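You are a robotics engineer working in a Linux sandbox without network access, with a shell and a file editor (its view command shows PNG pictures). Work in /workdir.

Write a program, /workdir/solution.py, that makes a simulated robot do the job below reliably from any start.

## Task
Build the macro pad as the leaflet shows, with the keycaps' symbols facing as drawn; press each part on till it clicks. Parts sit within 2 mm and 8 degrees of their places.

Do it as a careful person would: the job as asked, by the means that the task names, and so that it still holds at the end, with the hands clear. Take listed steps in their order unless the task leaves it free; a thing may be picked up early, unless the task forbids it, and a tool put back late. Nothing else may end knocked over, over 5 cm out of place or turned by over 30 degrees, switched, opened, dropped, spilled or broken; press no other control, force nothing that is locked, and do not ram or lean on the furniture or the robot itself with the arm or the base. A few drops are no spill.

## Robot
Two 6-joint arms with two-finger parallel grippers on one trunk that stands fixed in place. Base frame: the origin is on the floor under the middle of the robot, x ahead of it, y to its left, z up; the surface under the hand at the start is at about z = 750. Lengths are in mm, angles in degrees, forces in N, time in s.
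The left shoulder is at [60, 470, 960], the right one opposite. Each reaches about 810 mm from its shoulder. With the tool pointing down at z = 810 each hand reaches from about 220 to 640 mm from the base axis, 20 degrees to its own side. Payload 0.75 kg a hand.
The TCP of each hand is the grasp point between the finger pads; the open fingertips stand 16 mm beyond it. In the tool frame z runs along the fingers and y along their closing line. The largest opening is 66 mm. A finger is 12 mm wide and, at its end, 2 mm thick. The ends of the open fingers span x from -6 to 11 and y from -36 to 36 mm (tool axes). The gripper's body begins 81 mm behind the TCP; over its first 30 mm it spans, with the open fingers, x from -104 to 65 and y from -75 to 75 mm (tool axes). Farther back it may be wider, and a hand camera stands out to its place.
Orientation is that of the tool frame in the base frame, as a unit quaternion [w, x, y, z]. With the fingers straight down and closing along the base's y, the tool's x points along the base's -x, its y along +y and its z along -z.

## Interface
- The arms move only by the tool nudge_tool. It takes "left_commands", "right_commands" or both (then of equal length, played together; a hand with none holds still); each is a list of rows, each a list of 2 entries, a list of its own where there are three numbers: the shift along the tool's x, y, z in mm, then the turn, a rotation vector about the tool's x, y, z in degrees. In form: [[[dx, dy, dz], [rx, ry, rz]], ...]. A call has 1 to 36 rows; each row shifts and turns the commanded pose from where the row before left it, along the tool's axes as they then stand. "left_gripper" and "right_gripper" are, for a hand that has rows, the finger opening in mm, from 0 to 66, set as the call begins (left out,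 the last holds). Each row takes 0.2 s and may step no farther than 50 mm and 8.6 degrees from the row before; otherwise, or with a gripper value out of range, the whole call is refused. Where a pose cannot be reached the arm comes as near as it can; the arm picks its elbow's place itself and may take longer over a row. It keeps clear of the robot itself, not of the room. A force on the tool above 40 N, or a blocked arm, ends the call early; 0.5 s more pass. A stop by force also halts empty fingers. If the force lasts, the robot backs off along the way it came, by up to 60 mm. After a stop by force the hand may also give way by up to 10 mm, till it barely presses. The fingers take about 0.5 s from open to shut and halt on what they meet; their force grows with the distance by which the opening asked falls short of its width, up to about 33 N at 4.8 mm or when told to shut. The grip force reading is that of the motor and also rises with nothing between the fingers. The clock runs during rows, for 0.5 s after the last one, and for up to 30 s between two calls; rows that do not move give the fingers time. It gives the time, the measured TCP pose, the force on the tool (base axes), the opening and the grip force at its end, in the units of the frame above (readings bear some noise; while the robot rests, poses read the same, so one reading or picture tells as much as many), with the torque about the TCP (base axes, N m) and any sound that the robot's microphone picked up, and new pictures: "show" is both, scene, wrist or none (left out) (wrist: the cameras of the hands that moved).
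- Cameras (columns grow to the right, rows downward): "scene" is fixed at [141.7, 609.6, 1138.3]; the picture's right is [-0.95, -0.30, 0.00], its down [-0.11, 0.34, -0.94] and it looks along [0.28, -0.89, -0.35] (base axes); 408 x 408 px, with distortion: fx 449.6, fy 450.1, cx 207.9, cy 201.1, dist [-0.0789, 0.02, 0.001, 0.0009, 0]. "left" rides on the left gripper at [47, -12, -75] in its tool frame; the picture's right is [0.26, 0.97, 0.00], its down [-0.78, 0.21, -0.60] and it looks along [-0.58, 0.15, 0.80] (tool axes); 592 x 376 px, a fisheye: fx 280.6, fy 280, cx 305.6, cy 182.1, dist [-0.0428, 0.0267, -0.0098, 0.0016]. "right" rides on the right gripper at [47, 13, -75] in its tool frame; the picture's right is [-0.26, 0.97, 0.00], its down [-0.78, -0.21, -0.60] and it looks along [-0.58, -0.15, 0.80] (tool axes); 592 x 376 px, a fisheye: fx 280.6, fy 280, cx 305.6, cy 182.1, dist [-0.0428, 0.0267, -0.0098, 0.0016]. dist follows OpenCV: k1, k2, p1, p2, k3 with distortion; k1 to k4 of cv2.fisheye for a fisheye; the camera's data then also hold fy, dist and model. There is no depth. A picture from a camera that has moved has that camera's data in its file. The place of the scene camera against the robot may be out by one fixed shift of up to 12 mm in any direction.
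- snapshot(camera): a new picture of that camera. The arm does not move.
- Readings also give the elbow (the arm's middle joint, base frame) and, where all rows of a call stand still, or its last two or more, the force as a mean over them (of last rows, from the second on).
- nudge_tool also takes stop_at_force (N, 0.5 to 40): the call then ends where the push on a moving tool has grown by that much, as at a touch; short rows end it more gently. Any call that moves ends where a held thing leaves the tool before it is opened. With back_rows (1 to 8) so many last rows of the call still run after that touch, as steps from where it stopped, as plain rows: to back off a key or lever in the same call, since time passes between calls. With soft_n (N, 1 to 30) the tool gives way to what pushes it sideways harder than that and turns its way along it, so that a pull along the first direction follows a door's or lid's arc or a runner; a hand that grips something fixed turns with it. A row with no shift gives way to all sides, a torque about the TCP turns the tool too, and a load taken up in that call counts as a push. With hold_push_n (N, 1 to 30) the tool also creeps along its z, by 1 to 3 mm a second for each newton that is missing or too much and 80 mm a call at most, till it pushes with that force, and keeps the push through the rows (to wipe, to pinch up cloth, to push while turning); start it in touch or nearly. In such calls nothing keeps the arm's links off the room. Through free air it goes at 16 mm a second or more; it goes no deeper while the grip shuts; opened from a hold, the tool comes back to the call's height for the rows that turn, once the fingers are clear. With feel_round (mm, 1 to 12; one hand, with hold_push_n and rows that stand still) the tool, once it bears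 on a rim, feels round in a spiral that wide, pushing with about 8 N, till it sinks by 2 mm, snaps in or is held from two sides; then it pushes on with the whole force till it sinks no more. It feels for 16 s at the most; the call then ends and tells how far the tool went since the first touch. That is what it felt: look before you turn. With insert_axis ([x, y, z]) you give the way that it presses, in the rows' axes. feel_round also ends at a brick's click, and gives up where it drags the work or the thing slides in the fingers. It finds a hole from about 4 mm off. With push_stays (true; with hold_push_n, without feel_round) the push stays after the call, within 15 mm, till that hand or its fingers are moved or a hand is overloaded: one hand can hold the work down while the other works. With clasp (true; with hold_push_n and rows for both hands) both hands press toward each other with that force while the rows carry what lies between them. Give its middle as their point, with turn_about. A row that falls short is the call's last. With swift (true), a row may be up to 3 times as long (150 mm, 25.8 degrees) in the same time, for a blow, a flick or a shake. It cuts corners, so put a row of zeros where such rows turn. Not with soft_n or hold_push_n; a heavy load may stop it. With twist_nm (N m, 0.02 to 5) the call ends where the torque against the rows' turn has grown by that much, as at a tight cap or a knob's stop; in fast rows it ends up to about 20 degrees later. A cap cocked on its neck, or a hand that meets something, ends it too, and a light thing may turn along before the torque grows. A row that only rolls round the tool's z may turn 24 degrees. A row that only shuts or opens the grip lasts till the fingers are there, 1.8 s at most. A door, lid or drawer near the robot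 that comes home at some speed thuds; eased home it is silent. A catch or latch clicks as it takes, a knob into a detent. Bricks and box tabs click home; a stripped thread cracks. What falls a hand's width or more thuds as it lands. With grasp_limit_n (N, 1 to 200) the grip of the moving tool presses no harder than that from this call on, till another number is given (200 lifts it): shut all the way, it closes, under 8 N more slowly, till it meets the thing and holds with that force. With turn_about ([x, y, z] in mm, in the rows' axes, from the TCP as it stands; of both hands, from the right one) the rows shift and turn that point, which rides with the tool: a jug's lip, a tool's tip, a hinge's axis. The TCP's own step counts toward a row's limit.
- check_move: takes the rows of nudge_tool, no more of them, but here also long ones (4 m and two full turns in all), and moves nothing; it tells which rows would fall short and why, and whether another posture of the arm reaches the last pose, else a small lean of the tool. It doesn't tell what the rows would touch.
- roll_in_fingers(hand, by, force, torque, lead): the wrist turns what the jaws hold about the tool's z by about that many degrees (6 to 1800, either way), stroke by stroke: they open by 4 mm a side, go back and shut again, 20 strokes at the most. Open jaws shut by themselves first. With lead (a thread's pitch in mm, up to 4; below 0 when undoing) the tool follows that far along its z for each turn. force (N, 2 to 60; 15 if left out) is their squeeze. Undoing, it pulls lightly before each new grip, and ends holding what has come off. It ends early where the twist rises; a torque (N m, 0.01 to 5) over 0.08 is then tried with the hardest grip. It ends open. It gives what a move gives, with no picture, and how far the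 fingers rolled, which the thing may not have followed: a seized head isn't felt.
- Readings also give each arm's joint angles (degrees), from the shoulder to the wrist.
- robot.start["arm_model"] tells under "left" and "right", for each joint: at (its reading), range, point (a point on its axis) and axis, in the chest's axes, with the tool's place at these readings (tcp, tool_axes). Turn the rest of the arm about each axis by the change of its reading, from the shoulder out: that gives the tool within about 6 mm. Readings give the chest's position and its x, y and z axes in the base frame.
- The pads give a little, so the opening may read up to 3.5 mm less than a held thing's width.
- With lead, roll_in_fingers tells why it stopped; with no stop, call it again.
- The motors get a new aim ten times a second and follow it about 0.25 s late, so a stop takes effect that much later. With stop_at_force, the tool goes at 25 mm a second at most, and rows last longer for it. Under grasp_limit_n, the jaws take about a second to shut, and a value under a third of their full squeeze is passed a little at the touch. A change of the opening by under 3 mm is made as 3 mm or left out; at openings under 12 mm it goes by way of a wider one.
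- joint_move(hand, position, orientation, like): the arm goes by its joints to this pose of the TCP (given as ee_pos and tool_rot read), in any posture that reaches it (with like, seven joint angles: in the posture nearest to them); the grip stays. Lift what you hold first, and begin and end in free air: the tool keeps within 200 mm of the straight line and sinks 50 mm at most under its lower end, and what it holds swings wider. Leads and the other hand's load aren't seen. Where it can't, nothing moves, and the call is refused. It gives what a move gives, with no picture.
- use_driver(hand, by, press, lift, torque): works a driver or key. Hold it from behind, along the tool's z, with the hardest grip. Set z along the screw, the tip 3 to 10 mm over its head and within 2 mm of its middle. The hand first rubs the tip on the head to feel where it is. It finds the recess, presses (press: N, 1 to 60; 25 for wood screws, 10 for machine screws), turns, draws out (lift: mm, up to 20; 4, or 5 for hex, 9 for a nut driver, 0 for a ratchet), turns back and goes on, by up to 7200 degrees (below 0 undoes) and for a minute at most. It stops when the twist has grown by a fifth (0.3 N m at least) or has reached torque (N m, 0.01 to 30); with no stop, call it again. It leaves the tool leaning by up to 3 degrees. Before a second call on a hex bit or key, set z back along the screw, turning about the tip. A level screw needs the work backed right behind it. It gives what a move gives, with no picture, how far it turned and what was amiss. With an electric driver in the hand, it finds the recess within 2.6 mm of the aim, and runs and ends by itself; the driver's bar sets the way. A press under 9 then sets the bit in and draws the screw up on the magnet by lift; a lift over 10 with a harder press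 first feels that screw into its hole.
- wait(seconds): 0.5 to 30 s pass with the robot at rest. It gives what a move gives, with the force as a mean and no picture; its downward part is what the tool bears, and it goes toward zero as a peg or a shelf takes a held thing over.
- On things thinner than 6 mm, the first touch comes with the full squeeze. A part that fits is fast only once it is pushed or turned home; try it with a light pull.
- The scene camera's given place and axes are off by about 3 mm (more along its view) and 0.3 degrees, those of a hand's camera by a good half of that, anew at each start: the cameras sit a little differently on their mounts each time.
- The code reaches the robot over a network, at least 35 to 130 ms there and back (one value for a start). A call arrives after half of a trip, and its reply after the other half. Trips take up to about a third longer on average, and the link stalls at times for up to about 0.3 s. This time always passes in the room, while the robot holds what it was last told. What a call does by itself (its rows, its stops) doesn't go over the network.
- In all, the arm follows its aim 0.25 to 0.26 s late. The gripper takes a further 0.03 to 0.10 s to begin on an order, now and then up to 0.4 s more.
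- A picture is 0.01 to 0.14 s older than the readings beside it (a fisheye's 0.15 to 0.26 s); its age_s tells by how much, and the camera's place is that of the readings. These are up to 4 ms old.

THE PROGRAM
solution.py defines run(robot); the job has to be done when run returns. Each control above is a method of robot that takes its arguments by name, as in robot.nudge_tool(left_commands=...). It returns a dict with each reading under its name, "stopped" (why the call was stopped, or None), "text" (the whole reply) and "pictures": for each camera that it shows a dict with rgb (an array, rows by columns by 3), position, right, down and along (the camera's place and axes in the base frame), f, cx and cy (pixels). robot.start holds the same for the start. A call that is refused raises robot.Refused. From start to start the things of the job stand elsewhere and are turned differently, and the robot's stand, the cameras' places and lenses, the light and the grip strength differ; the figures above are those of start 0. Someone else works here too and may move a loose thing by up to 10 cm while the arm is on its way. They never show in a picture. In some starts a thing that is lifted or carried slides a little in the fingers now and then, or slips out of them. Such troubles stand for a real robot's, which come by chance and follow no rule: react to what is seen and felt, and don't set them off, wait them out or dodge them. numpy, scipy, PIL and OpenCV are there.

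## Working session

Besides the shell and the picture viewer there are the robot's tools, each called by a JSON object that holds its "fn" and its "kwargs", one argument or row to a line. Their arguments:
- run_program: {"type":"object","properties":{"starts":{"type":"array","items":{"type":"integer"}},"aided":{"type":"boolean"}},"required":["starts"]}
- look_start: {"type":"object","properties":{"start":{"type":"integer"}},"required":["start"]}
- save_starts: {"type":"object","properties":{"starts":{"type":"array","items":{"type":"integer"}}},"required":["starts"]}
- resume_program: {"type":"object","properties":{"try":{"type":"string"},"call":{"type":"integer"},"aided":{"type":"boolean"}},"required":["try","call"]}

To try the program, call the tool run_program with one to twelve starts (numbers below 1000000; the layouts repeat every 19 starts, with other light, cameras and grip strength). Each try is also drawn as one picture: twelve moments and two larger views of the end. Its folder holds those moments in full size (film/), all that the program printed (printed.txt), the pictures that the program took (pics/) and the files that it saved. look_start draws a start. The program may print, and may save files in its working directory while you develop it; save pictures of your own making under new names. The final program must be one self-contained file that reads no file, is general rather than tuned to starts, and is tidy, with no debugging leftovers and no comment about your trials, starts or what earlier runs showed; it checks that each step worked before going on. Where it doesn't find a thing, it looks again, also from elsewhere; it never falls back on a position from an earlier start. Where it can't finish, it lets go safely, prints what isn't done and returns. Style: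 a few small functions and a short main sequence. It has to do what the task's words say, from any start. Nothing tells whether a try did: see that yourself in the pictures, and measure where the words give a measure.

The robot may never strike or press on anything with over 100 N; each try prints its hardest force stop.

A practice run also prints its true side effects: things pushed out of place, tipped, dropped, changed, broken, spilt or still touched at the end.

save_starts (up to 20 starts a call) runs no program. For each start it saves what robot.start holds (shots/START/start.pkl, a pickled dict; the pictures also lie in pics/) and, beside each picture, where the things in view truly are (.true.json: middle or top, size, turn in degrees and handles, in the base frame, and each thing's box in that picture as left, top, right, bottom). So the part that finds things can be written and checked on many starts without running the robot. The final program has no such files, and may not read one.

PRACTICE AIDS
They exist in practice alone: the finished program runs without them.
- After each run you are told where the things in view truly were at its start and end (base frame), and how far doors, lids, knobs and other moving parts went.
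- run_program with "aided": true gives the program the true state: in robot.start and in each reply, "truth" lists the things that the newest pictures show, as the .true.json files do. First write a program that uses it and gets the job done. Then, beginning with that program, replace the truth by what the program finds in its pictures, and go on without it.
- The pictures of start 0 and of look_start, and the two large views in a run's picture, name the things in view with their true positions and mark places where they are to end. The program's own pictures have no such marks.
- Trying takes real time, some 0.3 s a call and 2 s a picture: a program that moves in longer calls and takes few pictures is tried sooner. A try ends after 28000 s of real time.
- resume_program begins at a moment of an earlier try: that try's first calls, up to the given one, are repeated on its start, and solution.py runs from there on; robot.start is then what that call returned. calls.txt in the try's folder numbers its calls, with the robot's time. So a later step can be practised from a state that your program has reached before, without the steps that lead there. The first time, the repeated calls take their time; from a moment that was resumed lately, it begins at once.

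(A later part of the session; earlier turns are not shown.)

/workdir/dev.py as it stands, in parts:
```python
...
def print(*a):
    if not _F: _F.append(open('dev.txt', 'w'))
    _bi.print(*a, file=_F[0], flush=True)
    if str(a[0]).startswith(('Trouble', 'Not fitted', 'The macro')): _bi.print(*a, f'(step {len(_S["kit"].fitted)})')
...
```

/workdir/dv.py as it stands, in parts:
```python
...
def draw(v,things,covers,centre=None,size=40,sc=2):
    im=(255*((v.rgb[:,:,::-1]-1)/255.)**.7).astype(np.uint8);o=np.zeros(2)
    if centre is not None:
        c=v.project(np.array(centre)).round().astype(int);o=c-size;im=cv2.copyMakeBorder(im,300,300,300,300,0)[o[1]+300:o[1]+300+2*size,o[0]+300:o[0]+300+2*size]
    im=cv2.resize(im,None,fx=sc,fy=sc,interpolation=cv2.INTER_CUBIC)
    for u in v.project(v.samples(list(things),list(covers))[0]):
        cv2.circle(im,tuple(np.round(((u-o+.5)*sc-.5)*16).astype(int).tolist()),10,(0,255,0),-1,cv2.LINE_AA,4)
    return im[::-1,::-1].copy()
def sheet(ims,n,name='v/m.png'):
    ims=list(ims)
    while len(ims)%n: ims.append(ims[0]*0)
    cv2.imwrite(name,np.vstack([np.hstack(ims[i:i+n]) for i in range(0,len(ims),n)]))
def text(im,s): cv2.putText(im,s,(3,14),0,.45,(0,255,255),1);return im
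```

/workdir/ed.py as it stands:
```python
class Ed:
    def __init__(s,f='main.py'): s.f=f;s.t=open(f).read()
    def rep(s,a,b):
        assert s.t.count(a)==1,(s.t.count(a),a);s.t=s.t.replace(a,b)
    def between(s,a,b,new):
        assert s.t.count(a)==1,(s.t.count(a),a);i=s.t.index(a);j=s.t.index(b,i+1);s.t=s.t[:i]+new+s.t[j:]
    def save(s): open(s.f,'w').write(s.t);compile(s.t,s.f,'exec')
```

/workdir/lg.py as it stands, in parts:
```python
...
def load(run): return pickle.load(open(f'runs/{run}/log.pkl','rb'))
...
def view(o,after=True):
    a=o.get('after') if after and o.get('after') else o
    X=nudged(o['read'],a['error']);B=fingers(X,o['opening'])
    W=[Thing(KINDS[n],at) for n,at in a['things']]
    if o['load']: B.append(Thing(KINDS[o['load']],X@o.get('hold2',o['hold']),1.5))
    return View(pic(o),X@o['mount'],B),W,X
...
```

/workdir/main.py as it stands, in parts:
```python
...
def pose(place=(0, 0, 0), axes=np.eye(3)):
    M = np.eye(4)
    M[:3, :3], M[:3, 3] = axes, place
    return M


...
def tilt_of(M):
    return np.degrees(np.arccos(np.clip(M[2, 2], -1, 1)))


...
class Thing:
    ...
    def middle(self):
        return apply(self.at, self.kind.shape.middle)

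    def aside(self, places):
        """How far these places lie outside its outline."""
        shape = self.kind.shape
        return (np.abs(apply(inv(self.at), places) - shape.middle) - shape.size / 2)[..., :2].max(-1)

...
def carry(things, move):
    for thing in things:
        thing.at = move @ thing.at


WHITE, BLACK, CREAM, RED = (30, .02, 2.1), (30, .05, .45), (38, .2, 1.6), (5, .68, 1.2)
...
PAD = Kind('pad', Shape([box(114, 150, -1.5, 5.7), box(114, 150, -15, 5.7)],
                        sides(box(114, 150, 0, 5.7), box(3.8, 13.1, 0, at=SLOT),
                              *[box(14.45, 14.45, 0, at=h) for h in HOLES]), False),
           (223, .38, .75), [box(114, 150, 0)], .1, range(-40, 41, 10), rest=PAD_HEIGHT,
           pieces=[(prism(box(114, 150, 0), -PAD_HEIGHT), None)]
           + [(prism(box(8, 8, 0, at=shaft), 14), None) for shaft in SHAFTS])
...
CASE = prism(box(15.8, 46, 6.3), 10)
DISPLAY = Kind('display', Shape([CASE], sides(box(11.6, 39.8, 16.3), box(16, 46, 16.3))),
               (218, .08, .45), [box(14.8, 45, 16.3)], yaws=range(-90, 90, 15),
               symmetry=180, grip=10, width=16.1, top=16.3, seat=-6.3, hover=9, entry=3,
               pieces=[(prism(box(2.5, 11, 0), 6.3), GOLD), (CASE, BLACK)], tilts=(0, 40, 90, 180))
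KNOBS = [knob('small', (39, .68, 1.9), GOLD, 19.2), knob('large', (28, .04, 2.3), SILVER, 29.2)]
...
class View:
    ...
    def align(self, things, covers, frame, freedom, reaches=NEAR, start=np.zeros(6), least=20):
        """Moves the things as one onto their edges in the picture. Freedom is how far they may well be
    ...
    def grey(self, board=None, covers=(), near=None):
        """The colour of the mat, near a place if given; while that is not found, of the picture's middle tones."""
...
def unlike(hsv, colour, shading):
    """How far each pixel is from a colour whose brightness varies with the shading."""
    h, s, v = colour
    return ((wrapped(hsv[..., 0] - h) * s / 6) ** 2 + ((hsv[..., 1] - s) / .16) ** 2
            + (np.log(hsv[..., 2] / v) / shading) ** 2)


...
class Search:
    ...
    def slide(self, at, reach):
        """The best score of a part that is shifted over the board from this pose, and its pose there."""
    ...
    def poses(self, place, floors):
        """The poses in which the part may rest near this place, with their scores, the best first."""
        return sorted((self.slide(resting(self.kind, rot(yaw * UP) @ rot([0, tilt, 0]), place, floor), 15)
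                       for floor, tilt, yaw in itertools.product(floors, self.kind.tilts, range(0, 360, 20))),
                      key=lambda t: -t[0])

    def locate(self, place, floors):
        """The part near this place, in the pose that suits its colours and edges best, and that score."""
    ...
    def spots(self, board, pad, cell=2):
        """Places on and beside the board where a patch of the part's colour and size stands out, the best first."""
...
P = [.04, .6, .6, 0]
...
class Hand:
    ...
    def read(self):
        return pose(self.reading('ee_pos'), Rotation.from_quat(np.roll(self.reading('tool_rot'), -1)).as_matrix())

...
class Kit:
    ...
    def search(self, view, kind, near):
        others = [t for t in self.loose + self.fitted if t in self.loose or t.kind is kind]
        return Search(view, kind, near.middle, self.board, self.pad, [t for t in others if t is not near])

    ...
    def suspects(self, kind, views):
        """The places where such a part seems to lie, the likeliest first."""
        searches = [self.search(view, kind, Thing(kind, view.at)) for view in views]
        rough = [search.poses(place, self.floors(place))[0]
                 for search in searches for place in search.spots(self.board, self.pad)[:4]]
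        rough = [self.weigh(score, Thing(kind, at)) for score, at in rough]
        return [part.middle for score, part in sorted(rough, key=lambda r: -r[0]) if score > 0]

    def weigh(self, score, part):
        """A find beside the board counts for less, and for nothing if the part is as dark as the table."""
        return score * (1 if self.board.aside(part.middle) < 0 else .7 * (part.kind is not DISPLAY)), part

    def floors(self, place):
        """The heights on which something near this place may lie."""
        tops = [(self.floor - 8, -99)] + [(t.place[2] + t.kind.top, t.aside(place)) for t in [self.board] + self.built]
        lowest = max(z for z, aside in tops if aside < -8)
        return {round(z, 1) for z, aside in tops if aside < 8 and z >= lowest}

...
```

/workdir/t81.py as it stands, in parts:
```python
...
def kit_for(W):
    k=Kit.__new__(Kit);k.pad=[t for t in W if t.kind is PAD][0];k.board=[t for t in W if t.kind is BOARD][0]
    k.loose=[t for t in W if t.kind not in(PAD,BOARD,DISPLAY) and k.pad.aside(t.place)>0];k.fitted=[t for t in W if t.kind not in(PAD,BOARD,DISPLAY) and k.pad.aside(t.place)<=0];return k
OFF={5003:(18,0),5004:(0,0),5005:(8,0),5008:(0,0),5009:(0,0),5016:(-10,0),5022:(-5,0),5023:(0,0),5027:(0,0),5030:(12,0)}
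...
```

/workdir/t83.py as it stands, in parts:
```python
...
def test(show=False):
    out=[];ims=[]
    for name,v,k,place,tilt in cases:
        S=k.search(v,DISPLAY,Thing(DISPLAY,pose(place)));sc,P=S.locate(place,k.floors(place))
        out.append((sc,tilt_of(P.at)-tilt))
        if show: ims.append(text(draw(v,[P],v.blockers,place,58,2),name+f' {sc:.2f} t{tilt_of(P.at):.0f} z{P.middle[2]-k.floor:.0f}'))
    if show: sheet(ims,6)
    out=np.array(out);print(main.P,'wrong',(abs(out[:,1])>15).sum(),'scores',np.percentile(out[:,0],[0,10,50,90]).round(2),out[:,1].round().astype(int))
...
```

```bash
cd /workdir; cat t83.py; cat t81.py; cat dev.py; cat drop.py; cat drop5.py; cat lg.py
```

```text
from t81 import *
import sys
TILT={5003:180,5004:0,5005:90,5008:0,5009:0,5016:30,5022:0,5023:35,5027:0,5030:90}
cases=[]
for run in sorted(glob.glob('runs/042*')):
    run=run[5:];L=load(run);txt=open(f'runs/{run}/dev.txt').read()
    place=np.array(re.search(r'DROP \[(.*)\]',txt).group(1).split(),float);place[2]=768;place[:2]+=OFF[int(run[-4:])]
    for n,i in enumerate([int(m) for m in re.findall(r'TRUTH (\d+)',txt)]):
        if n%2==0:
            v,W,X=view(L[i]);cases.append((run[9:],v,kit_for(W),place,TILT[int(run[-4:])]))
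for run in ['041_start101','041_start102','040_start88','040_start92','040_start86','041_start95','041_start105','041_start98','040_start77','039_start73']:
    L=load(run);txt=open(f'runs/{run}/dev.txt').read()
    i=int(re.search(r'look#(\d+) [^\n]* display ',txt).group(1));v,W,X=view(L[i]);D=[t for t in W if t.kind is DISPLAY][0]
    cases.append((run[9:],v,kit_for(W),D.middle,0))
def test(show=False):
    out=[];ims=[]
    for name,v,k,place,tilt in cases:
        S=k.search(v,DISPLAY,Thing(DISPLAY,pose(place)));sc,P=S.locate(place,k.floors(place))
        out.append((sc,tilt_of(P.at)-tilt))
        if show: ims.append(text(draw(v,[P],v.blockers,place,58,2),name+f' {sc:.2f} t{tilt_of(P.at):.0f} z{P.middle[2]-k.floor:.0f}'))
    if show: sheet(ims,6)
    out=np.array(out);print(main.P,'wrong',(abs(out[:,1])>15).sum(),'scores',np.percentile(out[:,0],[0,10,50,90]).round(2),out[:,1].round().astype(int))
if __name__=='__main__':
    for P in [[.04,.6,.6,0],[.03,.8,.6,0],[.04,.4,.6,0],[.04,.6,.6,.7]]:
        main.P[:]=P;test()
    main.P[:]=[.04,.6,.6,0];test(True)
from lg import *
import re,main
def kit_for(W):
    k=Kit.__new__(Kit);k.pad=[t for t in W if t.kind is PAD][0];k.board=[t for t in W if t.kind is BOARD][0]
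    k.loose=[t for t in W if t.kind not in(PAD,BOARD,DISPLAY) and k.pad.aside(t.place)>0];k.fitted=[t for t in W if t.kind not in(PAD,BOARD,DISPLAY) and k.pad.aside(t.place)<=0];return k
OFF={5003:(18,0),5004:(0,0),5005:(8,0),5008:(0,0),5009:(0,0),5016:(-10,0),5022:(-5,0),5023:(0,0),5027:(0,0),5030:(12,0)}
if __name__=='__main__':
  ims=[]
  for run in sorted(glob.glob('runs/042*')):
    run=run[5:];L=load(run);txt=open(f'runs/{run}/dev.txt').read()
    place=np.array(re.search(r'DROP \[(.*)\]',txt).group(1).split(),float);place[2]=768;place[:2]+=OFF[int(run[-4:])];out=[]
    for n,i in enumerate([int(m) for m in re.findall(r'TRUTH (\d+)',txt)]):
        v,W,X=view(L[i]);k=kit_for(W)
        S=k.search(v,DISPLAY,Thing(DISPLAY,pose(place)));sc,P=S.locate(place,k.floors(place))
        out.append(f'{sc:.2f} c{S.slide(P.at,0)[0]:.2f} t{tilt_of(P.at):3.0f} {(P.middle-place-[0,0,k.floor-768]).round().astype(int)}')
        if n%2==0: ims.append(text(draw(v,[P],v.blockers,place,70,2),run[9:]+f' {sc:.2f} t{tilt_of(P.at):.0f}'))
    print(run,' | '.join(out))
  sheet(ims,5)


# ================================================================= DEV APPENDIX
import pickle as _pk, time as _tm, os as _os, builtins as _bi, random as _rd, traceback as _tb
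np.set_printoptions(suppress=True, precision=2, linewidth=220)
cv2.setNumThreads(1)
_LOG = []; _F = []
def print(*a):
    if not _F: _F.append(open('dev.txt', 'w'))
    _bi.print(*a, file=_F[0], flush=True)
    if str(a[0]).startswith(('Trouble', 'Not fitted', 'The macro')): _bi.print(*a, f'(step {len(_S["kit"].fitted)})')
def _near(reply, p, name=None):
    T = [t for t in reply.get('truth') or [] if name is None or name in t['name']]
    if not T: return ''
    t = min(T, key=lambda t: norm(np.array(t['centre']) - p))
    return f"{t['name']} {t['centre']} yaw {t['yaw']} tilt {t['tilt']}"
def _wrap(owner, name, after=None, before=None):
    f = getattr(owner, name) if not isinstance(owner, dict) else owner[name]
    def g(*a, **k):
        if before: before(*a, **k)
        r = f(*a, **k)
        if after: after(r, *a, **k)
        return r
    if isinstance(owner, dict): owner[name] = g
    else: setattr(owner, name, g)
_S = dict(fit=0, shifts=0, calls=0)
def _fit(r, *a, **k): _S['fit'] = r[0]; _S.setdefault('fits', []).append(round(float(r[0]), 2))
_wrap(View, 'fit', _fit)
def _photo(v, h):
    v.hand = h; _S['fits'] = []
    pic = dict(h.reply['pictures'][h.side]); pic['rgb'] = cv2.imencode('.png', pic['rgb'])[1]
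    _LOG.append(dict(h=h.side, n=_S['calls'], pic=pic, read=h.read(), error=h.error.copy(), mount=h.mount, opening=h.reading('opening'),
                     load=h.load and h.load.kind.name, hold=None if h.hold is None else h.hold.copy(), clock=h.reply['clock'], truth=h.reply.get('truth'),
                     things=[(t.kind.name, t.at.copy()) for t in _S['kit'].things], fitted=len(_S['kit'].fitted)))
_wrap(Hand, 'photograph', _photo)
_wrap(Kit, '__init__', lambda r, k, robot: _S.update(kit=k))
_wrap(Hand, 'calibrate', lambda r, h, p: print('  mount', h.side, round(h.mount_match, 2)))
_look0 = Kit.look
def _look(kit, h, group):
    try: return _look0(kit, h, group)
    finally:
        _LOG[-1]['after'] = dict(error=h.error.copy(), things=[(t.kind.name, t.at.copy()) for t in kit.things])
        print(f'  look#{len(_LOG)-1} c{_S["calls"]} t={h.reply["clock"]:.0f}', _S['fits'], 'err', h.error.round(1), group[0].kind.name, group[0].place.round(1), round(yaw_of(group[0].at), 1), 'tip', (apply(h.true(), TIP) - group[0].place).round(1) if not h.load else '')
Kit.look = _look
def _rel(h): return gap(inv(_S['kit'].seat(*_S['kit'].steps[0])) @ h.true() @ h.hold @ pose(2 * UP)).round(1) - [0, 0, 2, 0, 0, 0]
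def _hold(q, h, v):
    _LOG[-1]['hold2'] = h.hold.copy(); P = h.true() @ h.hold
    print('     hold', round(q, 2), _rel(h), 'tip', apply(inv(h.hold), TIP).round(1), 'open', h.reading('opening'), 'tool', gap(h.true(), _S['kit'].pad.at @ pose(axes=h.lean))[3:].round(1) if h.lean is not None else '', _near(h.reply, P[:3, 3] + 8 * UP))
_wrap(Hand, 'check_hold', _hold)
_wrap(Hand, 'shift', lambda *a, **k: _S.update(shifts=_S['shifts'] + 1))
_wrap(Hand, 'settle', lambda r, h, p, g, t: print('     settle', _S['shifts'], (g - apply(h.true(), p)).round(2), 'lag', gap(h.aim, h.read())[:3].round(1)), lambda *a: _S.update(shifts=0))
def _sight(r, k, v):
    _LOG[-1]['after'] = dict(error=v.hand.error.copy(), things=[(t.kind.name, t.at.copy()) for t in k.things])
    print(f'  sight#{len(_LOG)-1} c{_S["calls"]}', v.hand.side, _S['fits'], 'board', k.board is not None, 'seen', len(r), 'missing before', len(k.missing()), v.hand.error.round(1))
_wrap(Kit, 'sight', _sight)
def _survey(r, k):
    print('SURVEY', [(t.kind.name[:7], *t.place[:2].round().astype(int).tolist(), round(yaw_of(t.at))) for t in [k.pad, k.board] + k.loose], 'floor', round(k.floor, 1), [h.error.round(1) for h in k.hands], 'MISSING', [x.name for x in k.missing()])
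_wrap(Kit, 'survey', _survey)
_play0 = play
def play(plans, opening=None, **k):
    _S['calls'] += 1; h = list(plans)[0]; t0 = h.reply['clock']
    reply = _play0(plans, opening, **k)
    for l in reply['text'].split('\n'):
        if not l.startswith(('left_', 'right_', 'clock', 'chest', 'left joints', 'right joints', 'stops so far')) and l.strip() and '.png' not in l: print('   TEXT', l[:200])
    if ('hold_push_n' in k or 'stop_at_force' in k) and h.load:
        print('  PUSH', f'c{_S["calls"]}', h.load.kind.name, round(k['stop_at_force']) if 'stop_at_force' in k else 'feel', _rel(h), h.reading('contact_force'), h.reading('opening'), 'dt', round(reply['clock'] - t0, 1), 'clicked', h.clicked)
    elif 'stop_at_force' in k: print('  TOP', f'c{_S["calls"]}', round(k['stop_at_force']), (apply(h.true(), TIP) - apply(_S['kit'].seat(*_S['kit'].steps[0]), _S['kit'].steps[0][0].top * UP)).round(1), h.reading('contact_force'), 'clicked', h.clicked)
    if len(plans) > 1: print('  BOTH', [(h.reading('ee_pos'), h.reading('contact_force'), h.reading('opening')) for h in plans])
    return reply
_grip0 = Hand.grip
def _grip(h, opening, force=FIRM):
    z = h.read()[:3, 3]
    _grip0(h, opening, force)
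    if opening == 0 and h.reading('opening') > 1 and not h.load: print('  GRIP', h.side, h.reading('opening'), h.reading('finger_force'), 'moved', (h.read()[:3, 3] - z).round(1), 'tip', apply(inv(_S['part'].at) @ h.true(), TIP).round(2), _near(h.reply, _S['part'].middle))
    elif opening == 0 and h.load: print('  SQUEEZE', h.reading('opening'), h.reading('finger_force'))
Hand.grip = _grip
def _relax(r, h):
    _S['calls'] += 1; print('  RELAX', gap(h.read(), h.aim).round(1), h.reading('contact_force'), h.reply['stopped'])
_wrap(Hand, 'relax', _relax)
def _d(h, T): return f"{h.side} tilt {np.degrees(np.arcsin(T[2, 0])):.0f} stretch {h.stretch(T):.0f} roll {h.roll(T):.0f} at {T[:3, 3].round()}"
def _p(t): return f"{t.kind.name} {t.middle.round(1)} tilt {tilt_of(t.at):.0f} yaw {yaw_of(t.at):.0f}"
def _before_pick(kit, g):
    _S['part'] = g.part
    print('=====', len(kit.fitted), _p(g.part), f'c{_S["calls"]}', 'FIT' if g.lean is not None else 'TURN', _d(g.hand, g.tool), 'open', round(g.opening), 'cost', round(g.cost), 'crowd', round(kit.crowding(g.tool, g.opening, g.part), 1))
_wrap(globals(), 'pick', None, _before_pick)
_wrap(globals(), 'set_down', None, lambda kit, h: print('SET DOWN', f'c{_S["calls"]}'))
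_wrap(globals(), 'resting_tools', lambda r, kit, h: print('   put', _d(h, r[0]), _p(Thing(h.load.kind, r[0] @ h.hold))))
_wrap(globals(), 'recover', None, lambda kit, n: print('RECOVER', n, f'c{_S["calls"]}'))
_wrap(Hand, 'reaches', lambda r, h, T, f: r or print('   unreachable', _d(h, T[0])))
def _inspect(r, k, kind, place):
    h = [h for h in k.hands if h.side == _LOG[-1]['h']][0]
    _LOG[-1]['after'] = dict(error=h.error.copy(), things=[(t.kind.name, t.at.copy()) for t in k.things + [r[1]]]); _LOG[-1]['place'] = place
    print(f'  INSPECT#{len(_LOG)-1} c{_S["calls"]} t={h.reply["clock"]:.0f}', _S['fits'], np.round(place), 'score', round(r[0], 2), _p(r[1]), '|', _near(h.reply, r[1].middle))
_wrap(Kit, 'inspect', _inspect)
def _orient(v, k, h):
    _LOG[-1]['after'] = dict(error=h.error.copy(), things=[(t.kind.name, t.at.copy()) for t in k.things])
    print(f'  orient#{len(_LOG)-1} c{_S["calls"]}', _S['fits'], 'err', h.error.round(1), 'roll', round(h.roll(h.read())), h.reading('joint angles')[-1])
_wrap(Kit, 'orient', _orient)
_wrap(Kit, 'hunt', None, lambda k, kind, views: print('HUNT', kind.name))
_wrap(globals(), 'slide_board', lambda r, kit, by: print('SLID', kit.slid), lambda kit, by: (print('SLIDE', by), _S.update(part=kit.board)))
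_wrap(globals(), 'engaged', lambda r, kit, h, spot: print('  ENGAGED', r, _S['fits'], _rel(h), 'tip', apply(inv(h.hold), TIP).round(1)))
def _start(): return int(_os.getcwd().split('start')[-1])
def _setup(): pass
_run = run
def run(robot):
    t = _tm.process_time(); _setup()
    try: _run(robot)
    except Exception: print(_tb.format_exc()); raise
    finally:
        _pk.dump(_LOG, open('log.pkl', 'wb')); print('cpu', round(_tm.process_time() - t))
# ---- recovery practice: parts are let fall on purpose
_LIMIT = 650
def _setup():
    rd = _S['rd'] = _rd.Random(_start()); k = _start() // 1000 % 10; S = list(STEPS); h = rd.randrange(8)
    sw = lambda i: [s for s in S if s[0] is SWITCH and s[1] == HOLES[i]][0]
    first = {1: [sw(h), sw((h + 3) % 8)], 2: [sw(h), S[8 + h]], 3: [S[17]], 4: [S[18]], 5: [S[16]]}[k]
    STEPS[:] = first + [s for s in S if not any(s is f for f in first)]
    _S['n'] = len(first); _S['drops'] = {1: [0, 1], 2: [1]}.get(k, [0])
    print('PLAN', [(s[0].name, s[1]) for s in first])
_over0 = bring_over
def bring_over(kit, hand, spot):
    if len(kit.fitted) in _S['drops']:
        _S['drops'].remove(len(kit.fitted)); rd = _S['rd']
        T = hand.true(); place = T[:3, 3] + rd.uniform(0, .7) * (kit.seat(hand.load.kind, spot)[:3, 3] - T[:3, 3]); place[2] = kit.floor + rd.uniform(50, CLEAR)
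        hand.rise(kit.floor + 45); hand.go(pose(place, hand.true()[:3, :3])); print('DROP', place.round()); hand.grip(45)
        raise Trouble('dropped on purpose')
    _over0(kit, hand, spot)
class _Stop(BaseException): pass
_play1 = play
def play(plans, opening=None, **k):
    if max(h.reply['clock'] for h in _S['kit'].hands) > _LIMIT: raise _Stop
    return _play1(plans, opening, **k)
def _run(robot):
    kit = Kit(robot)
    try:
        persist(kit, Kit.survey, 2)
        while len(kit.fitted) < _S['n'] and persist(kit, do_step, 9): pass
    except _Stop: pass
    print('Not fitted:', _S['n'] - len(kit.fitted))
# ---- data: how a fallen display lies
def _setup():
    S = list(STEPS); STEPS[:] = [S[16]] + S[:16] + S[17:]
def _run(robot):
    kit = Kit(robot); rd = _rd.Random(_start())
    persist(kit, Kit.survey, 2)
    hand = take_next(kit)
    T = hand.true(); place = T[:3, 3] + rd.uniform(0, .6) * (kit.seat(*STEPS[0])[:3, 3] - T[:3, 3]); place[2] = kit.floor + rd.uniform(35, 80)
    hand.rise(kit.floor + 40); hand.go(pose(place, hand.true()[:3, :3])); print('DROP', place.round()); hand.grip(45)
    hand.load = None; hand.rise(kit.floor + 80)
    for h in kit.hands:
        for d in ([0, 0, 0], [30, 30 * h.way, 25]):
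            kit.visit(h, h.drawn_in(pose(place * [1, 1, 0] + d, h.slant()), EASY), 55)
            if d[2]: h.shift(25 * UP, 10)
            kit.orient(h); print('TRUTH', len(_LOG) - 1, [t for t in h.reply.get('truth') or [] if 'display' in t['name']])
    kit.board, kit.loose = None, []
    for h in kit.hands: h.tracks = []
    print('RESURVEY', len(_LOG))
    kit.find_pad(); kit.look_round()
from dv import *
import sys
def load(run): return pickle.load(open(f'runs/{run}/log.pkl','rb'))
def pic(o): p=dict(o['pic']);p['rgb']=cv2.imdecode(p['rgb'],1) if p['rgb'].ndim<3 else p['rgb'];return p
def view(o,after=True):
    a=o.get('after') if after and o.get('after') else o
    X=nudged(o['read'],a['error']);B=fingers(X,o['opening'])
    W=[Thing(KINDS[n],at) for n,at in a['things']]
    if o['load']: B.append(Thing(KINDS[o['load']],X@o.get('hold2',o['hold']),1.5))
    return View(pic(o),X@o['mount'],B),W,X
def raw(v,centre,size,sc): return draw(v,[],[],centre,size,sc)
if __name__=='__main__':
    L=load(sys.argv[1]);mode=sys.argv[2];ims=[]
    for i in map(int,sys.argv[3:]):
        v,W,X=view(L[i]);held=v.blockers[4:]
        if mode=='full': ims.append(text(draw(v,W+held,v.blockers[:4],sc=1.2),str(i)))
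        elif mode=='raw': ims.append(text(draw(v,[],[],sc=1.2),str(i)))
        elif mode=='tip': ims.append(text(draw(v,W+held,v.blockers[:4],apply(X,[3,0,16]),55,3),str(i)))
        elif mode=='tipraw': ims.append(text(draw(v,[],[],apply(X,[3,0,16]),55,3),str(i)))
    sheet(ims,min(len(ims),2 if mode in('full','raw') else 4))
```

```bash
cd /workdir; cat > t84.py <<'E'
from t83 import *
main.P[:]=[.04,.6,.6,0];test(True)
E
time python3 t84.py
```

```text
[0.04, 0.6, 0.6, 0] wrong 7 scores [0.19 0.42 0.6  0.71] [ -8  -5   3   5  -1  -2   4   1   6   9  -2  -1  10   6 -19  -1  37  46  -1  -1  39  50 166  36   9   7   7   5   8   7]
real	0m23.809s
user	0m23.407s
sys	0m0.373s
```

View /workdir/v/m.png

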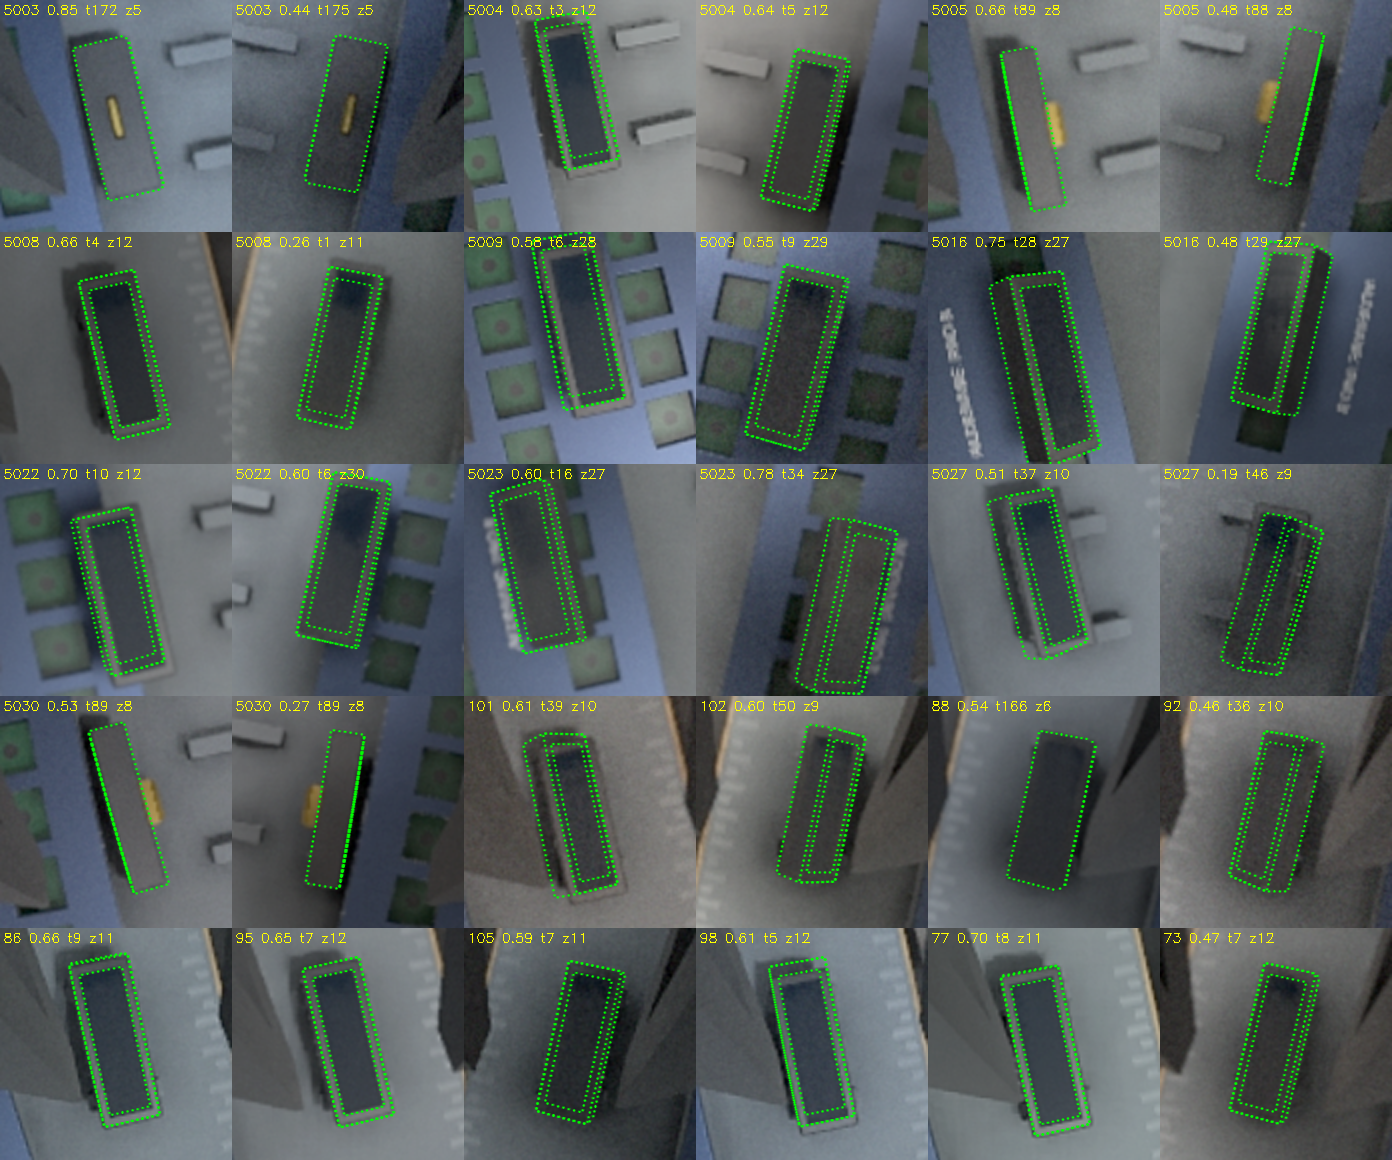

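```bash
cd /workdir; cat > t85.py <<'E'
from t83 import *
def run(show=False):
    out=[];ims=[];false=[]
    for name,v,k,place,tilt in cases:
        S=k.search(v,DISPLAY,Thing(DISPLAY,pose(place)));sc,P=S.locate(place,k.floors(place));c=S.slide(P.at,0)[0]
        out.append((sc,tilt_of(P.at)-tilt,c,3*sc-2*c))
        if show: ims.append(text(draw(v,[P],v.blockers,place,58,2),name+f' {sc:.2f} t{tilt_of(P.at):.0f} z{P.middle[2]-k.floor:.0f}'))
        for d in ([45,0,0],[-45,0,0]):
            p=place+d
            if k.board.aside(p)<0:
                s,Q=S.locate(p,k.floors(p));c=S.slide(Q.at,0)[0]
                if norm((Q.middle-P.middle)[:2])>25: false.append((s,c,3*s-2*c))
    if show: sheet(ims,6)
    out=np.array(out);false=np.array(false)
    print(main.P,'wrong',(abs(out[:,1])>40).sum(),'scores',np.percentile(out[:,0],[0,10,50,90]).round(2),'col',np.percentile(out[:,2],[0,10,50,90]).round(2),'edge',np.percentile(out[:,3],[0,10,50,90]).round(2))
    print('   false',np.percentile(false,[50,90,100],axis=0).T.round(2).tolist(),out[:,1].round().astype(int))
if __name__=='__main__':
    DISPLAY.tilts=(0,90,180)
    for P in [[.04,.4,.6,0],[.03,.8,.6,0],[.04,.6,.6,0]]:
        main.P[:]=P;run(P[1]==.4)
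E
time python3 t85.py
```

```text
[0.04, 0.4, 0.6, 0] wrong 2 scores [0.26 0.37 0.67 0.74] col [0.01 0.31 0.63 0.79] edge [0.44 0.55 0.72 0.89]
   false [[0.18, 0.4, 0.64], [0.01, 0.2, 0.58], [0.52, 0.89, 0.98]] [ -8  -5   3   5  -1  -2   6   2   6   9 -16 -20  10   5 144 -27  19 177  -1  -1   1  11  10   5   9   2   7   6   8   7]
[0.03, 0.8, 0.6, 0] wrong 4 scores [0.26 0.32 0.6  0.71] col [-0.01  0.13  0.54  0.73] edge [0.49 0.59 0.75 0.89]
   false [[0.13, 0.4, 0.67], [0.0, 0.21, 0.58], [0.42, 0.9, 0.98]] [ -8  -5   6   5  -1  -2   4   1   6   9 -16  65  10   6 142 -25   7   7  -1  -1   3 164 166   5   6   8   7   7   8   7]
[0.04, 0.6, 0.6, 0] wrong 4 scores [0.17 0.32 0.58 0.67] col [0.   0.09 0.52 0.67] edge [0.47 0.49 0.74 0.89]
   false [[0.13, 0.38, 0.63], [0.0, 0.2, 0.58], [0.45, 0.9, 0.98]] [ -8  -5   3   5  -1  -2   4   1   6   9 -16  65  10   6 142 -25   7   6  -1  -1   1 164 166   5   9   7   7   5   8   7]
real	2m31.498s
user	2m29.778s
sys	0m0.236s
```

View /workdir/v/m.png

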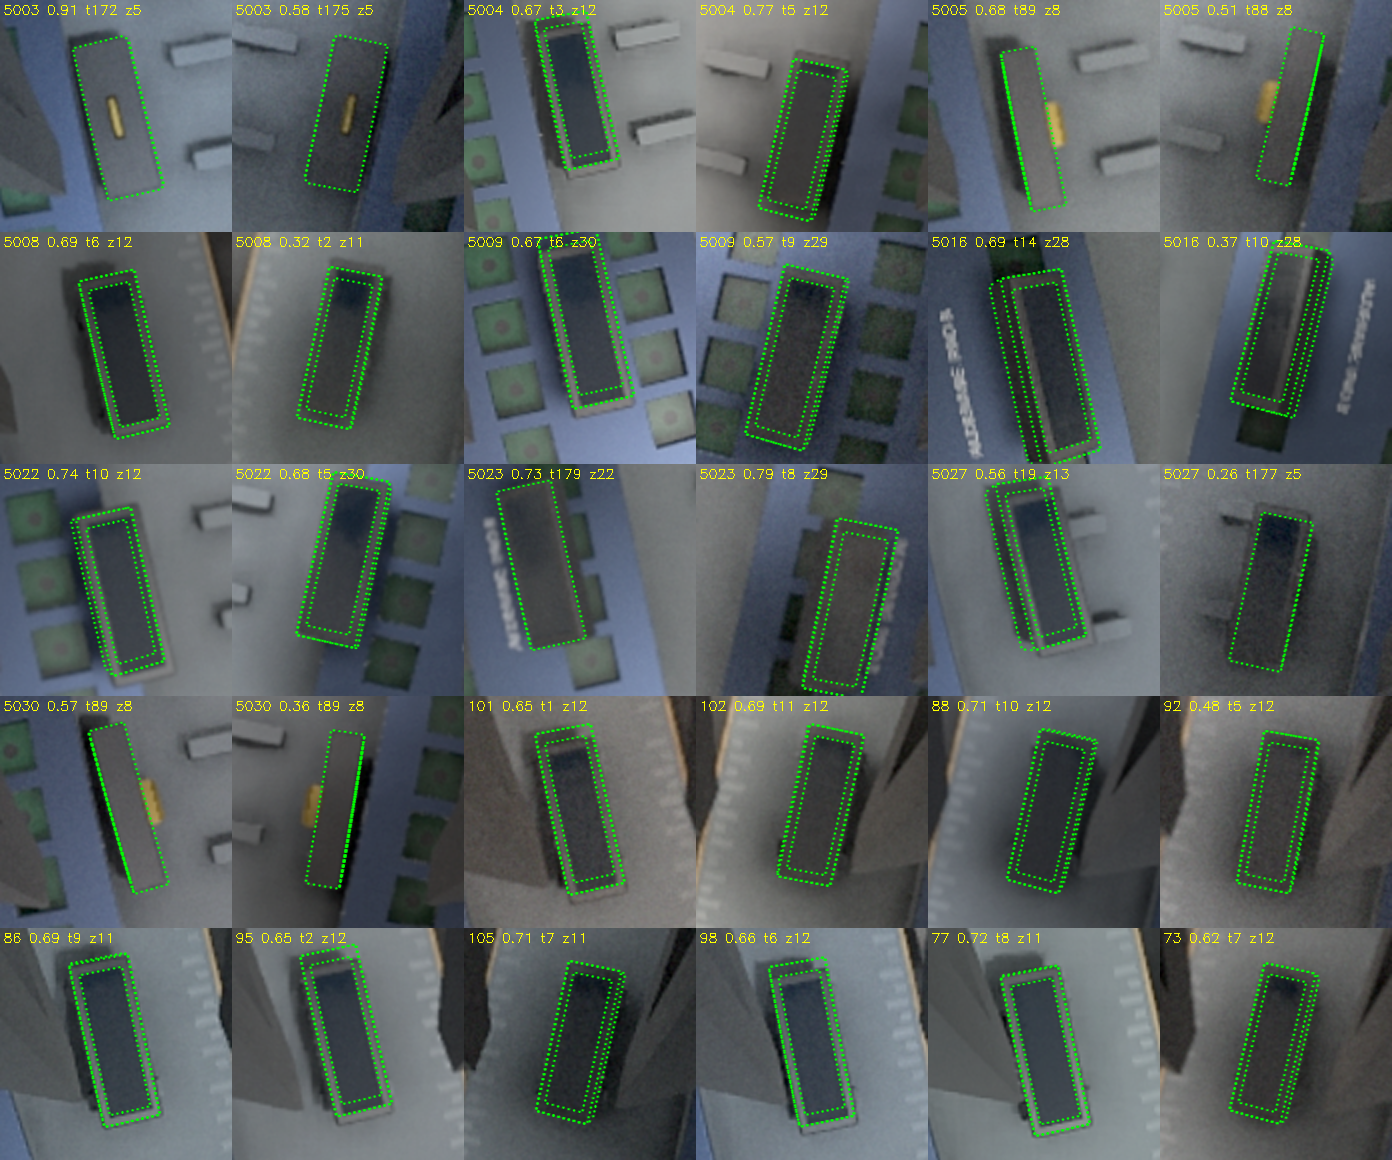

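```bash
cd /workdir; cp main_v9.py main.py; cat > e52.py <<'E'
from ed import Ed
e=Ed()
e.rep('''        hsv = cv2.cvtColor(cv2.GaussianBlur(view.rgb, (0, 0), .5) / view.grey(board, [pad], near), cv2.COLOR_RGB2HSV)
        light = np.log(hsv[..., 2])
        ground = np.minimum((hsv[..., 1] / .07) ** 2 + (light / np.where(light > 0, .2, .45)) ** 2,
                            unlike(hsv, PAD.colour, .35)).clip(0, 4)
        body, mark = (ground - unlike(hsv, colour, .6).clip(0, 7) for colour in self.colours)
        body[(view.rgb.max(2) > 248) & (kind in KNOBS)] = 4     # glare
        self.gains = np.dstack([body, 1.5 * mark - .5 * body, -body.clip(0)]).astype(np.float32) / 4
''','''        # The display differs from a shadow by no more than a slight tint, and its plug is small.
        blur, tint, weight = P[:3] if kind is DISPLAY else (.5, .07, 1)
        hsv = cv2.cvtColor(cv2.GaussianBlur(view.rgb, (0, 0), blur) / view.grey(board, [pad], near), cv2.COLOR_RGB2HSV)
        light = np.log(hsv[..., 2])
        ground = np.minimum((hsv[..., 1] / tint) ** 2 + (light / np.where(light > 0, .2, .45)) ** 2,
                            unlike(hsv, PAD.colour, .35)).clip(0, 4)
        body, mark = (ground - unlike(hsv, colour, .6).clip(0, 7) for colour in self.colours)
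        body[(view.rgb.max(2) > 248) & (kind in KNOBS)] = 4     # glare
        if kind is DISPLAY:
            body = np.maximum(body, ground - unlike(hsv, P[3], .4))
        self.gains = np.dstack([body, weight * (1.5 * mark - .5 * body), -body.clip(0)]).astype(np.float32) / 4
''')
e.rep('''(CASE, BLACK)], tilts=(0, 40, 90, 180))''','''(CASE, (20, .08, .6))], tilts=(0, 90, 180))''')
e.rep('''        found = []
        for _, at in self.poses(place, floors)[:24]:
            part = Thing(self.kind, at)
            match, move = self.view.align([part], self.covers, pose(part.middle), (3, 3, .7, 6, 6, 8))
''','''        found, lean = [], .1 if self.kind is DISPLAY else 6
        for _, at in self.poses(place, floors)[:24]:
            part = Thing(self.kind, at)
            match, move = self.view.align([part], self.covers, pose(part.middle), (3, 3, .7, lean, lean, 8))
''')
e.rep('''class Search:''','''P = [1, .04, 2, DISPLAY.colour]
class Search:''')
e.save()
E
python3 e52.py; cat > t86.py <<'E'
from t85 import *
import sys
Ps=[[1,.04,2,DISPLAY.colour],[1,.04,2,(218,.2,.45)],[1,.05,2,(218,.2,.45)],[1,.035,1,(218,.2,.45)]]
for P in Ps[int(sys.argv[1])::2]:
    main.P[:]=P;run(P is Ps[1])
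E
(python3 t86.py 0 > o0.txt & python3 t86.py 1 > o1.txt; wait); cat o0.txt o1.txt
```

```text
[1, 0.04, 2, (218, 0.08, 0.45)] wrong 0 scores [0.35 0.48 0.65 0.77] col [0.25 0.42 0.69 0.87] edge [0.31 0.42 0.6  0.8 ]
   false [[0.28, 0.36, 0.65], [0.02, 0.33, 0.59], [0.56, 0.88, 0.97]] [  0   0   0   0   0   0   0   0   0   0 -30 -30   0   0 -35 -35   0   0   0   0   0   0   0   0   0   0   0   0   0   0]
[1, 0.05, 2, (218, 0.2, 0.45)] wrong 0 scores [0.26 0.41 0.64 0.71] col [0.13 0.32 0.65 0.8 ] edge [0.4  0.46 0.61 0.79]
   false [[0.21, 0.35, 0.6], [0.01, 0.3, 0.62], [0.5, 0.88, 0.94]] [  0   0   0   0   0   0   0   0   0   0 -30 -30   0   0 -35 -35   0   0   0   0   0   0   0   0   0   0   0   0   0   0]
[1, 0.04, 2, (218, 0.2, 0.45)] wrong 0 scores [0.29 0.45 0.66 0.75] col [0.19 0.39 0.71 0.84] edge [0.39 0.44 0.62 0.79]
   false [[0.25, 0.36, 0.65], [0.02, 0.33, 0.59], [0.51, 0.87, 0.94]] [  0   0   0   0   0   0   0   0   0   0 -30 -30   0   0 -35 -35   0   0   0   0   0   0   0   0   0   0   0   0   0   0]
[1, 0.035, 1, (218, 0.2, 0.45)] wrong 1 scores [0.32 0.44 0.67 0.77] col [0.24 0.4  0.71 0.86] edge [0.39 0.45 0.66 0.82]
   false [[0.25, 0.38, 0.71], [0.01, 0.38, 0.64], [0.58, 0.86, 0.94]] [  0   0   0   0   0   0   0   0   0   0 -30 -30   0   0 145 -35   0   0   0   0   0   0   0   0   0   0   0   0   0   0]
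```

View /workdir/v/m.png

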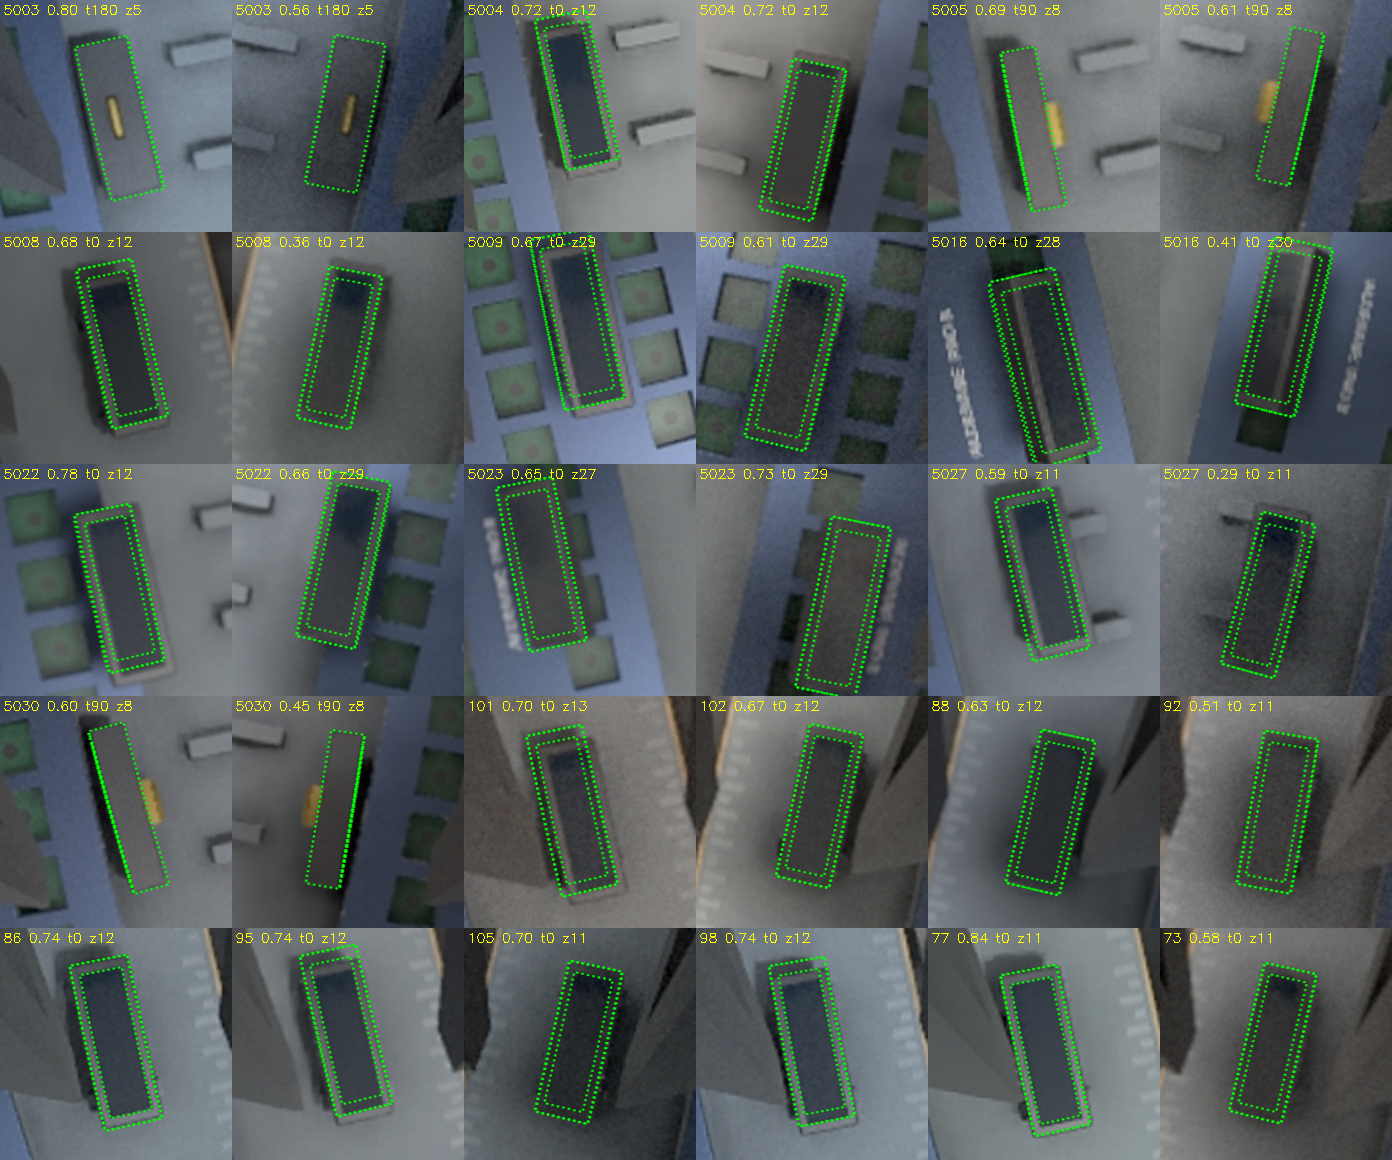

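```bash
cd /workdir; cat > e53.py <<'E'
from ed import Ed
e=Ed()
e.rep('P = [1, .04, 2, DISPLAY.colour]\n','')
e.rep('P[:3] if kind is DISPLAY','(1, .04, 2) if kind is DISPLAY')
e.rep('unlike(hsv, P[3], .4)','unlike(hsv, kind.colour, .4)')
e.rep('        if score > .6:\n','        if score > (.45 if part.kind is DISPLAY else .6):\n')
e.save()
E
python3 e53.py; cat > t87.py <<'E'
from t83 import *
ims=[]
for run in sorted(glob.glob('runs/042*')):
    run=run[5:];L=load(run);txt=open(f'runs/{run}/dev.txt').read()
    place=np.array(re.search(r'DROP \[(.*)\]',txt).group(1).split(),float);place[2]=768;place[:2]+=OFF[int(run[-4:])]
    i0=int(re.search(r'RESURVEY (\d+)',txt).group(1))
    idx=[int(m) for m in re.findall(r'sight#(\d+)',txt) if int(m)>=i0]
    views=[view(L[i])[0] for i in idx];W=view(L[idx[-1]])[1];k=kit_for(W)
    # bring earlier views into the last frame
    for v,i in zip(views,idx):
        p=[t for t in view(L[i])[1] if t.kind is PAD][0]
        carry([v]+v.blockers,k.pad.at@inv(p.at))
    S=k.suspects(DISPLAY,views);u=[]
    for p in S:
        if all(norm((p-q)[:2])>14 for q in u): u.append(p)
    print(run,len(views),'found upright',[t.place.round() for t in W if t.kind is DISPLAY],[int(norm((p-place)[:2])) for p in u[:6]])
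for name,v,k,place,tilt in cases:
    S=k.search(v,DISPLAY,Thing(DISPLAY,pose(place)));sc,P=S.locate(place,k.floors(place))
    for d in ([45,0,0],[-45,0,0]):
        p=place+d
        if k.board.aside(p)<0:
            s,Q=k.weigh(*S.locate(p,k.floors(p)))
            if norm((Q.middle-P.middle)[:2])>25 and s>.37: ims.append(text(draw(v,[Q],v.blockers,Q.middle,80,2),name+f' {s:.2f} t{tilt_of(Q.at):.0f}'))
sheet(ims,4)
E
time python3 t87.py
```

```text
042_start5003 16 found upright [array([ 331., -113.,  757.])] [94, 161, 69, 76, 0, 231]
042_start5004 6 found upright [array([327.,  32., 756.])] [135, 182, 257, 154, 145, 145]
042_start5005 14 found upright [] [203, 65, 7, 230, 248, 150]
042_start5008 16 found upright [array([299., -73., 759.])] [230, 4, 256, 167, 21, 255]
042_start5009 16 found upright [] [133, 4, 164, 237, 240, 120]
042_start5016 16 found upright [] [95, 6, 229, 240, 296, 127]
042_start5022 16 found upright [array([ 329., -110.,  758.])] [161, 134, 9, 227, 13, 242]
042_start5023 16 found upright [] [242, 110, 185, 10, 238, 248]
042_start5027 6 found upright [] [145, 2, 255, 160, 163, 273]
042_start5030 16 found upright [] [1, 229, 251, 142, 211, 130]
real	3m10.300s
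user	3m9.451s
sys	0m0.818s
```

View /workdir/v/m.png

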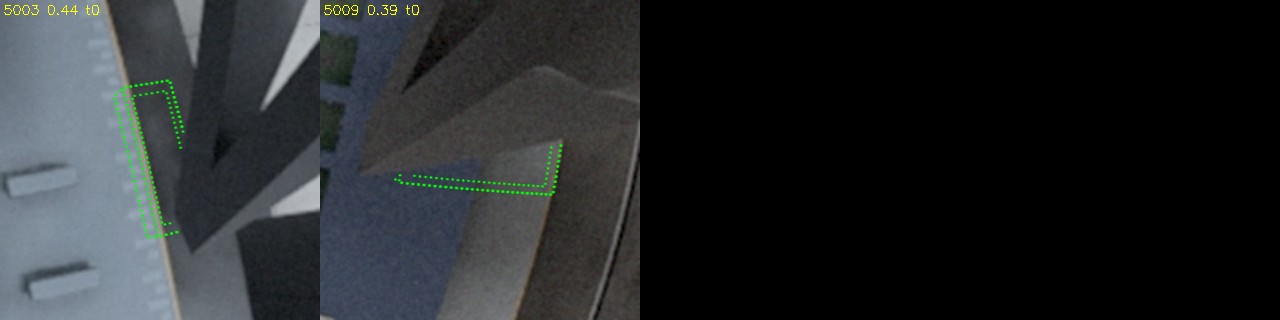

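```bash
cd /workdir; cat > t88.py <<'E'
from t81 import *
import sys
def get(run):
    L=load(run);txt=open(f'runs/{run}/dev.txt').read()
    place=np.array(re.search(r'DROP \[(.*)\]',txt).group(1).split(),float);place[2]=768;place[:2]+=OFF[int(run[-4:])]
    i0=int(re.search(r'RESURVEY (\d+)',txt).group(1))
    idx=[int(m) for m in re.findall(r'sight#(\d+)',txt) if int(m)>=i0]
    views=[view(L[i])[0] for i in idx];W=view(L[idx[-1]])[1];k=kit_for(W)
    for v,i in zip(views,idx):
        p=[t for t in view(L[i])[1] if t.kind is PAD][0]
        carry([v]+v.blockers,k.pad.at@inv(p.at))
    return k,views,place
if __name__=='__main__':
  ims=[]
  for run in ['042_start5003','042_start5005','042_start5022','042_start5023','042_start5004']:
    k,views,place=get(run);kind=DISPLAY;R=[]
    for v in views:
        s=k.search(v,kind,Thing(kind,v.at))
        for p in s.spots(k.board,k.pad)[:4]:
            sc,at=s.poses(p,k.floors(p))[0];sc,P=k.weigh(sc,Thing(kind,at));R.append((sc,P,v))
    R.sort(key=lambda r:-r[0]);u=[]
    for sc,P,v in R:
        if len(u)<6 and all(norm((P.middle-q)[:2])>14 for q in u):
            u.append(P.middle);ims.append(text(draw(v,[P],v.blockers,P.middle,55,2),f'{run[-4:]} {sc:.2f} t{tilt_of(P.at):.0f} d{norm((P.middle-place)[:2]):.0f} r{norm(P.middle-v.at[:3,3]):.0f}'))
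  sheet(ims,6)
E
time python3 t88.py
```

```text
real	1m22.103s
user	1m16.561s
sys	0m0.350s
```

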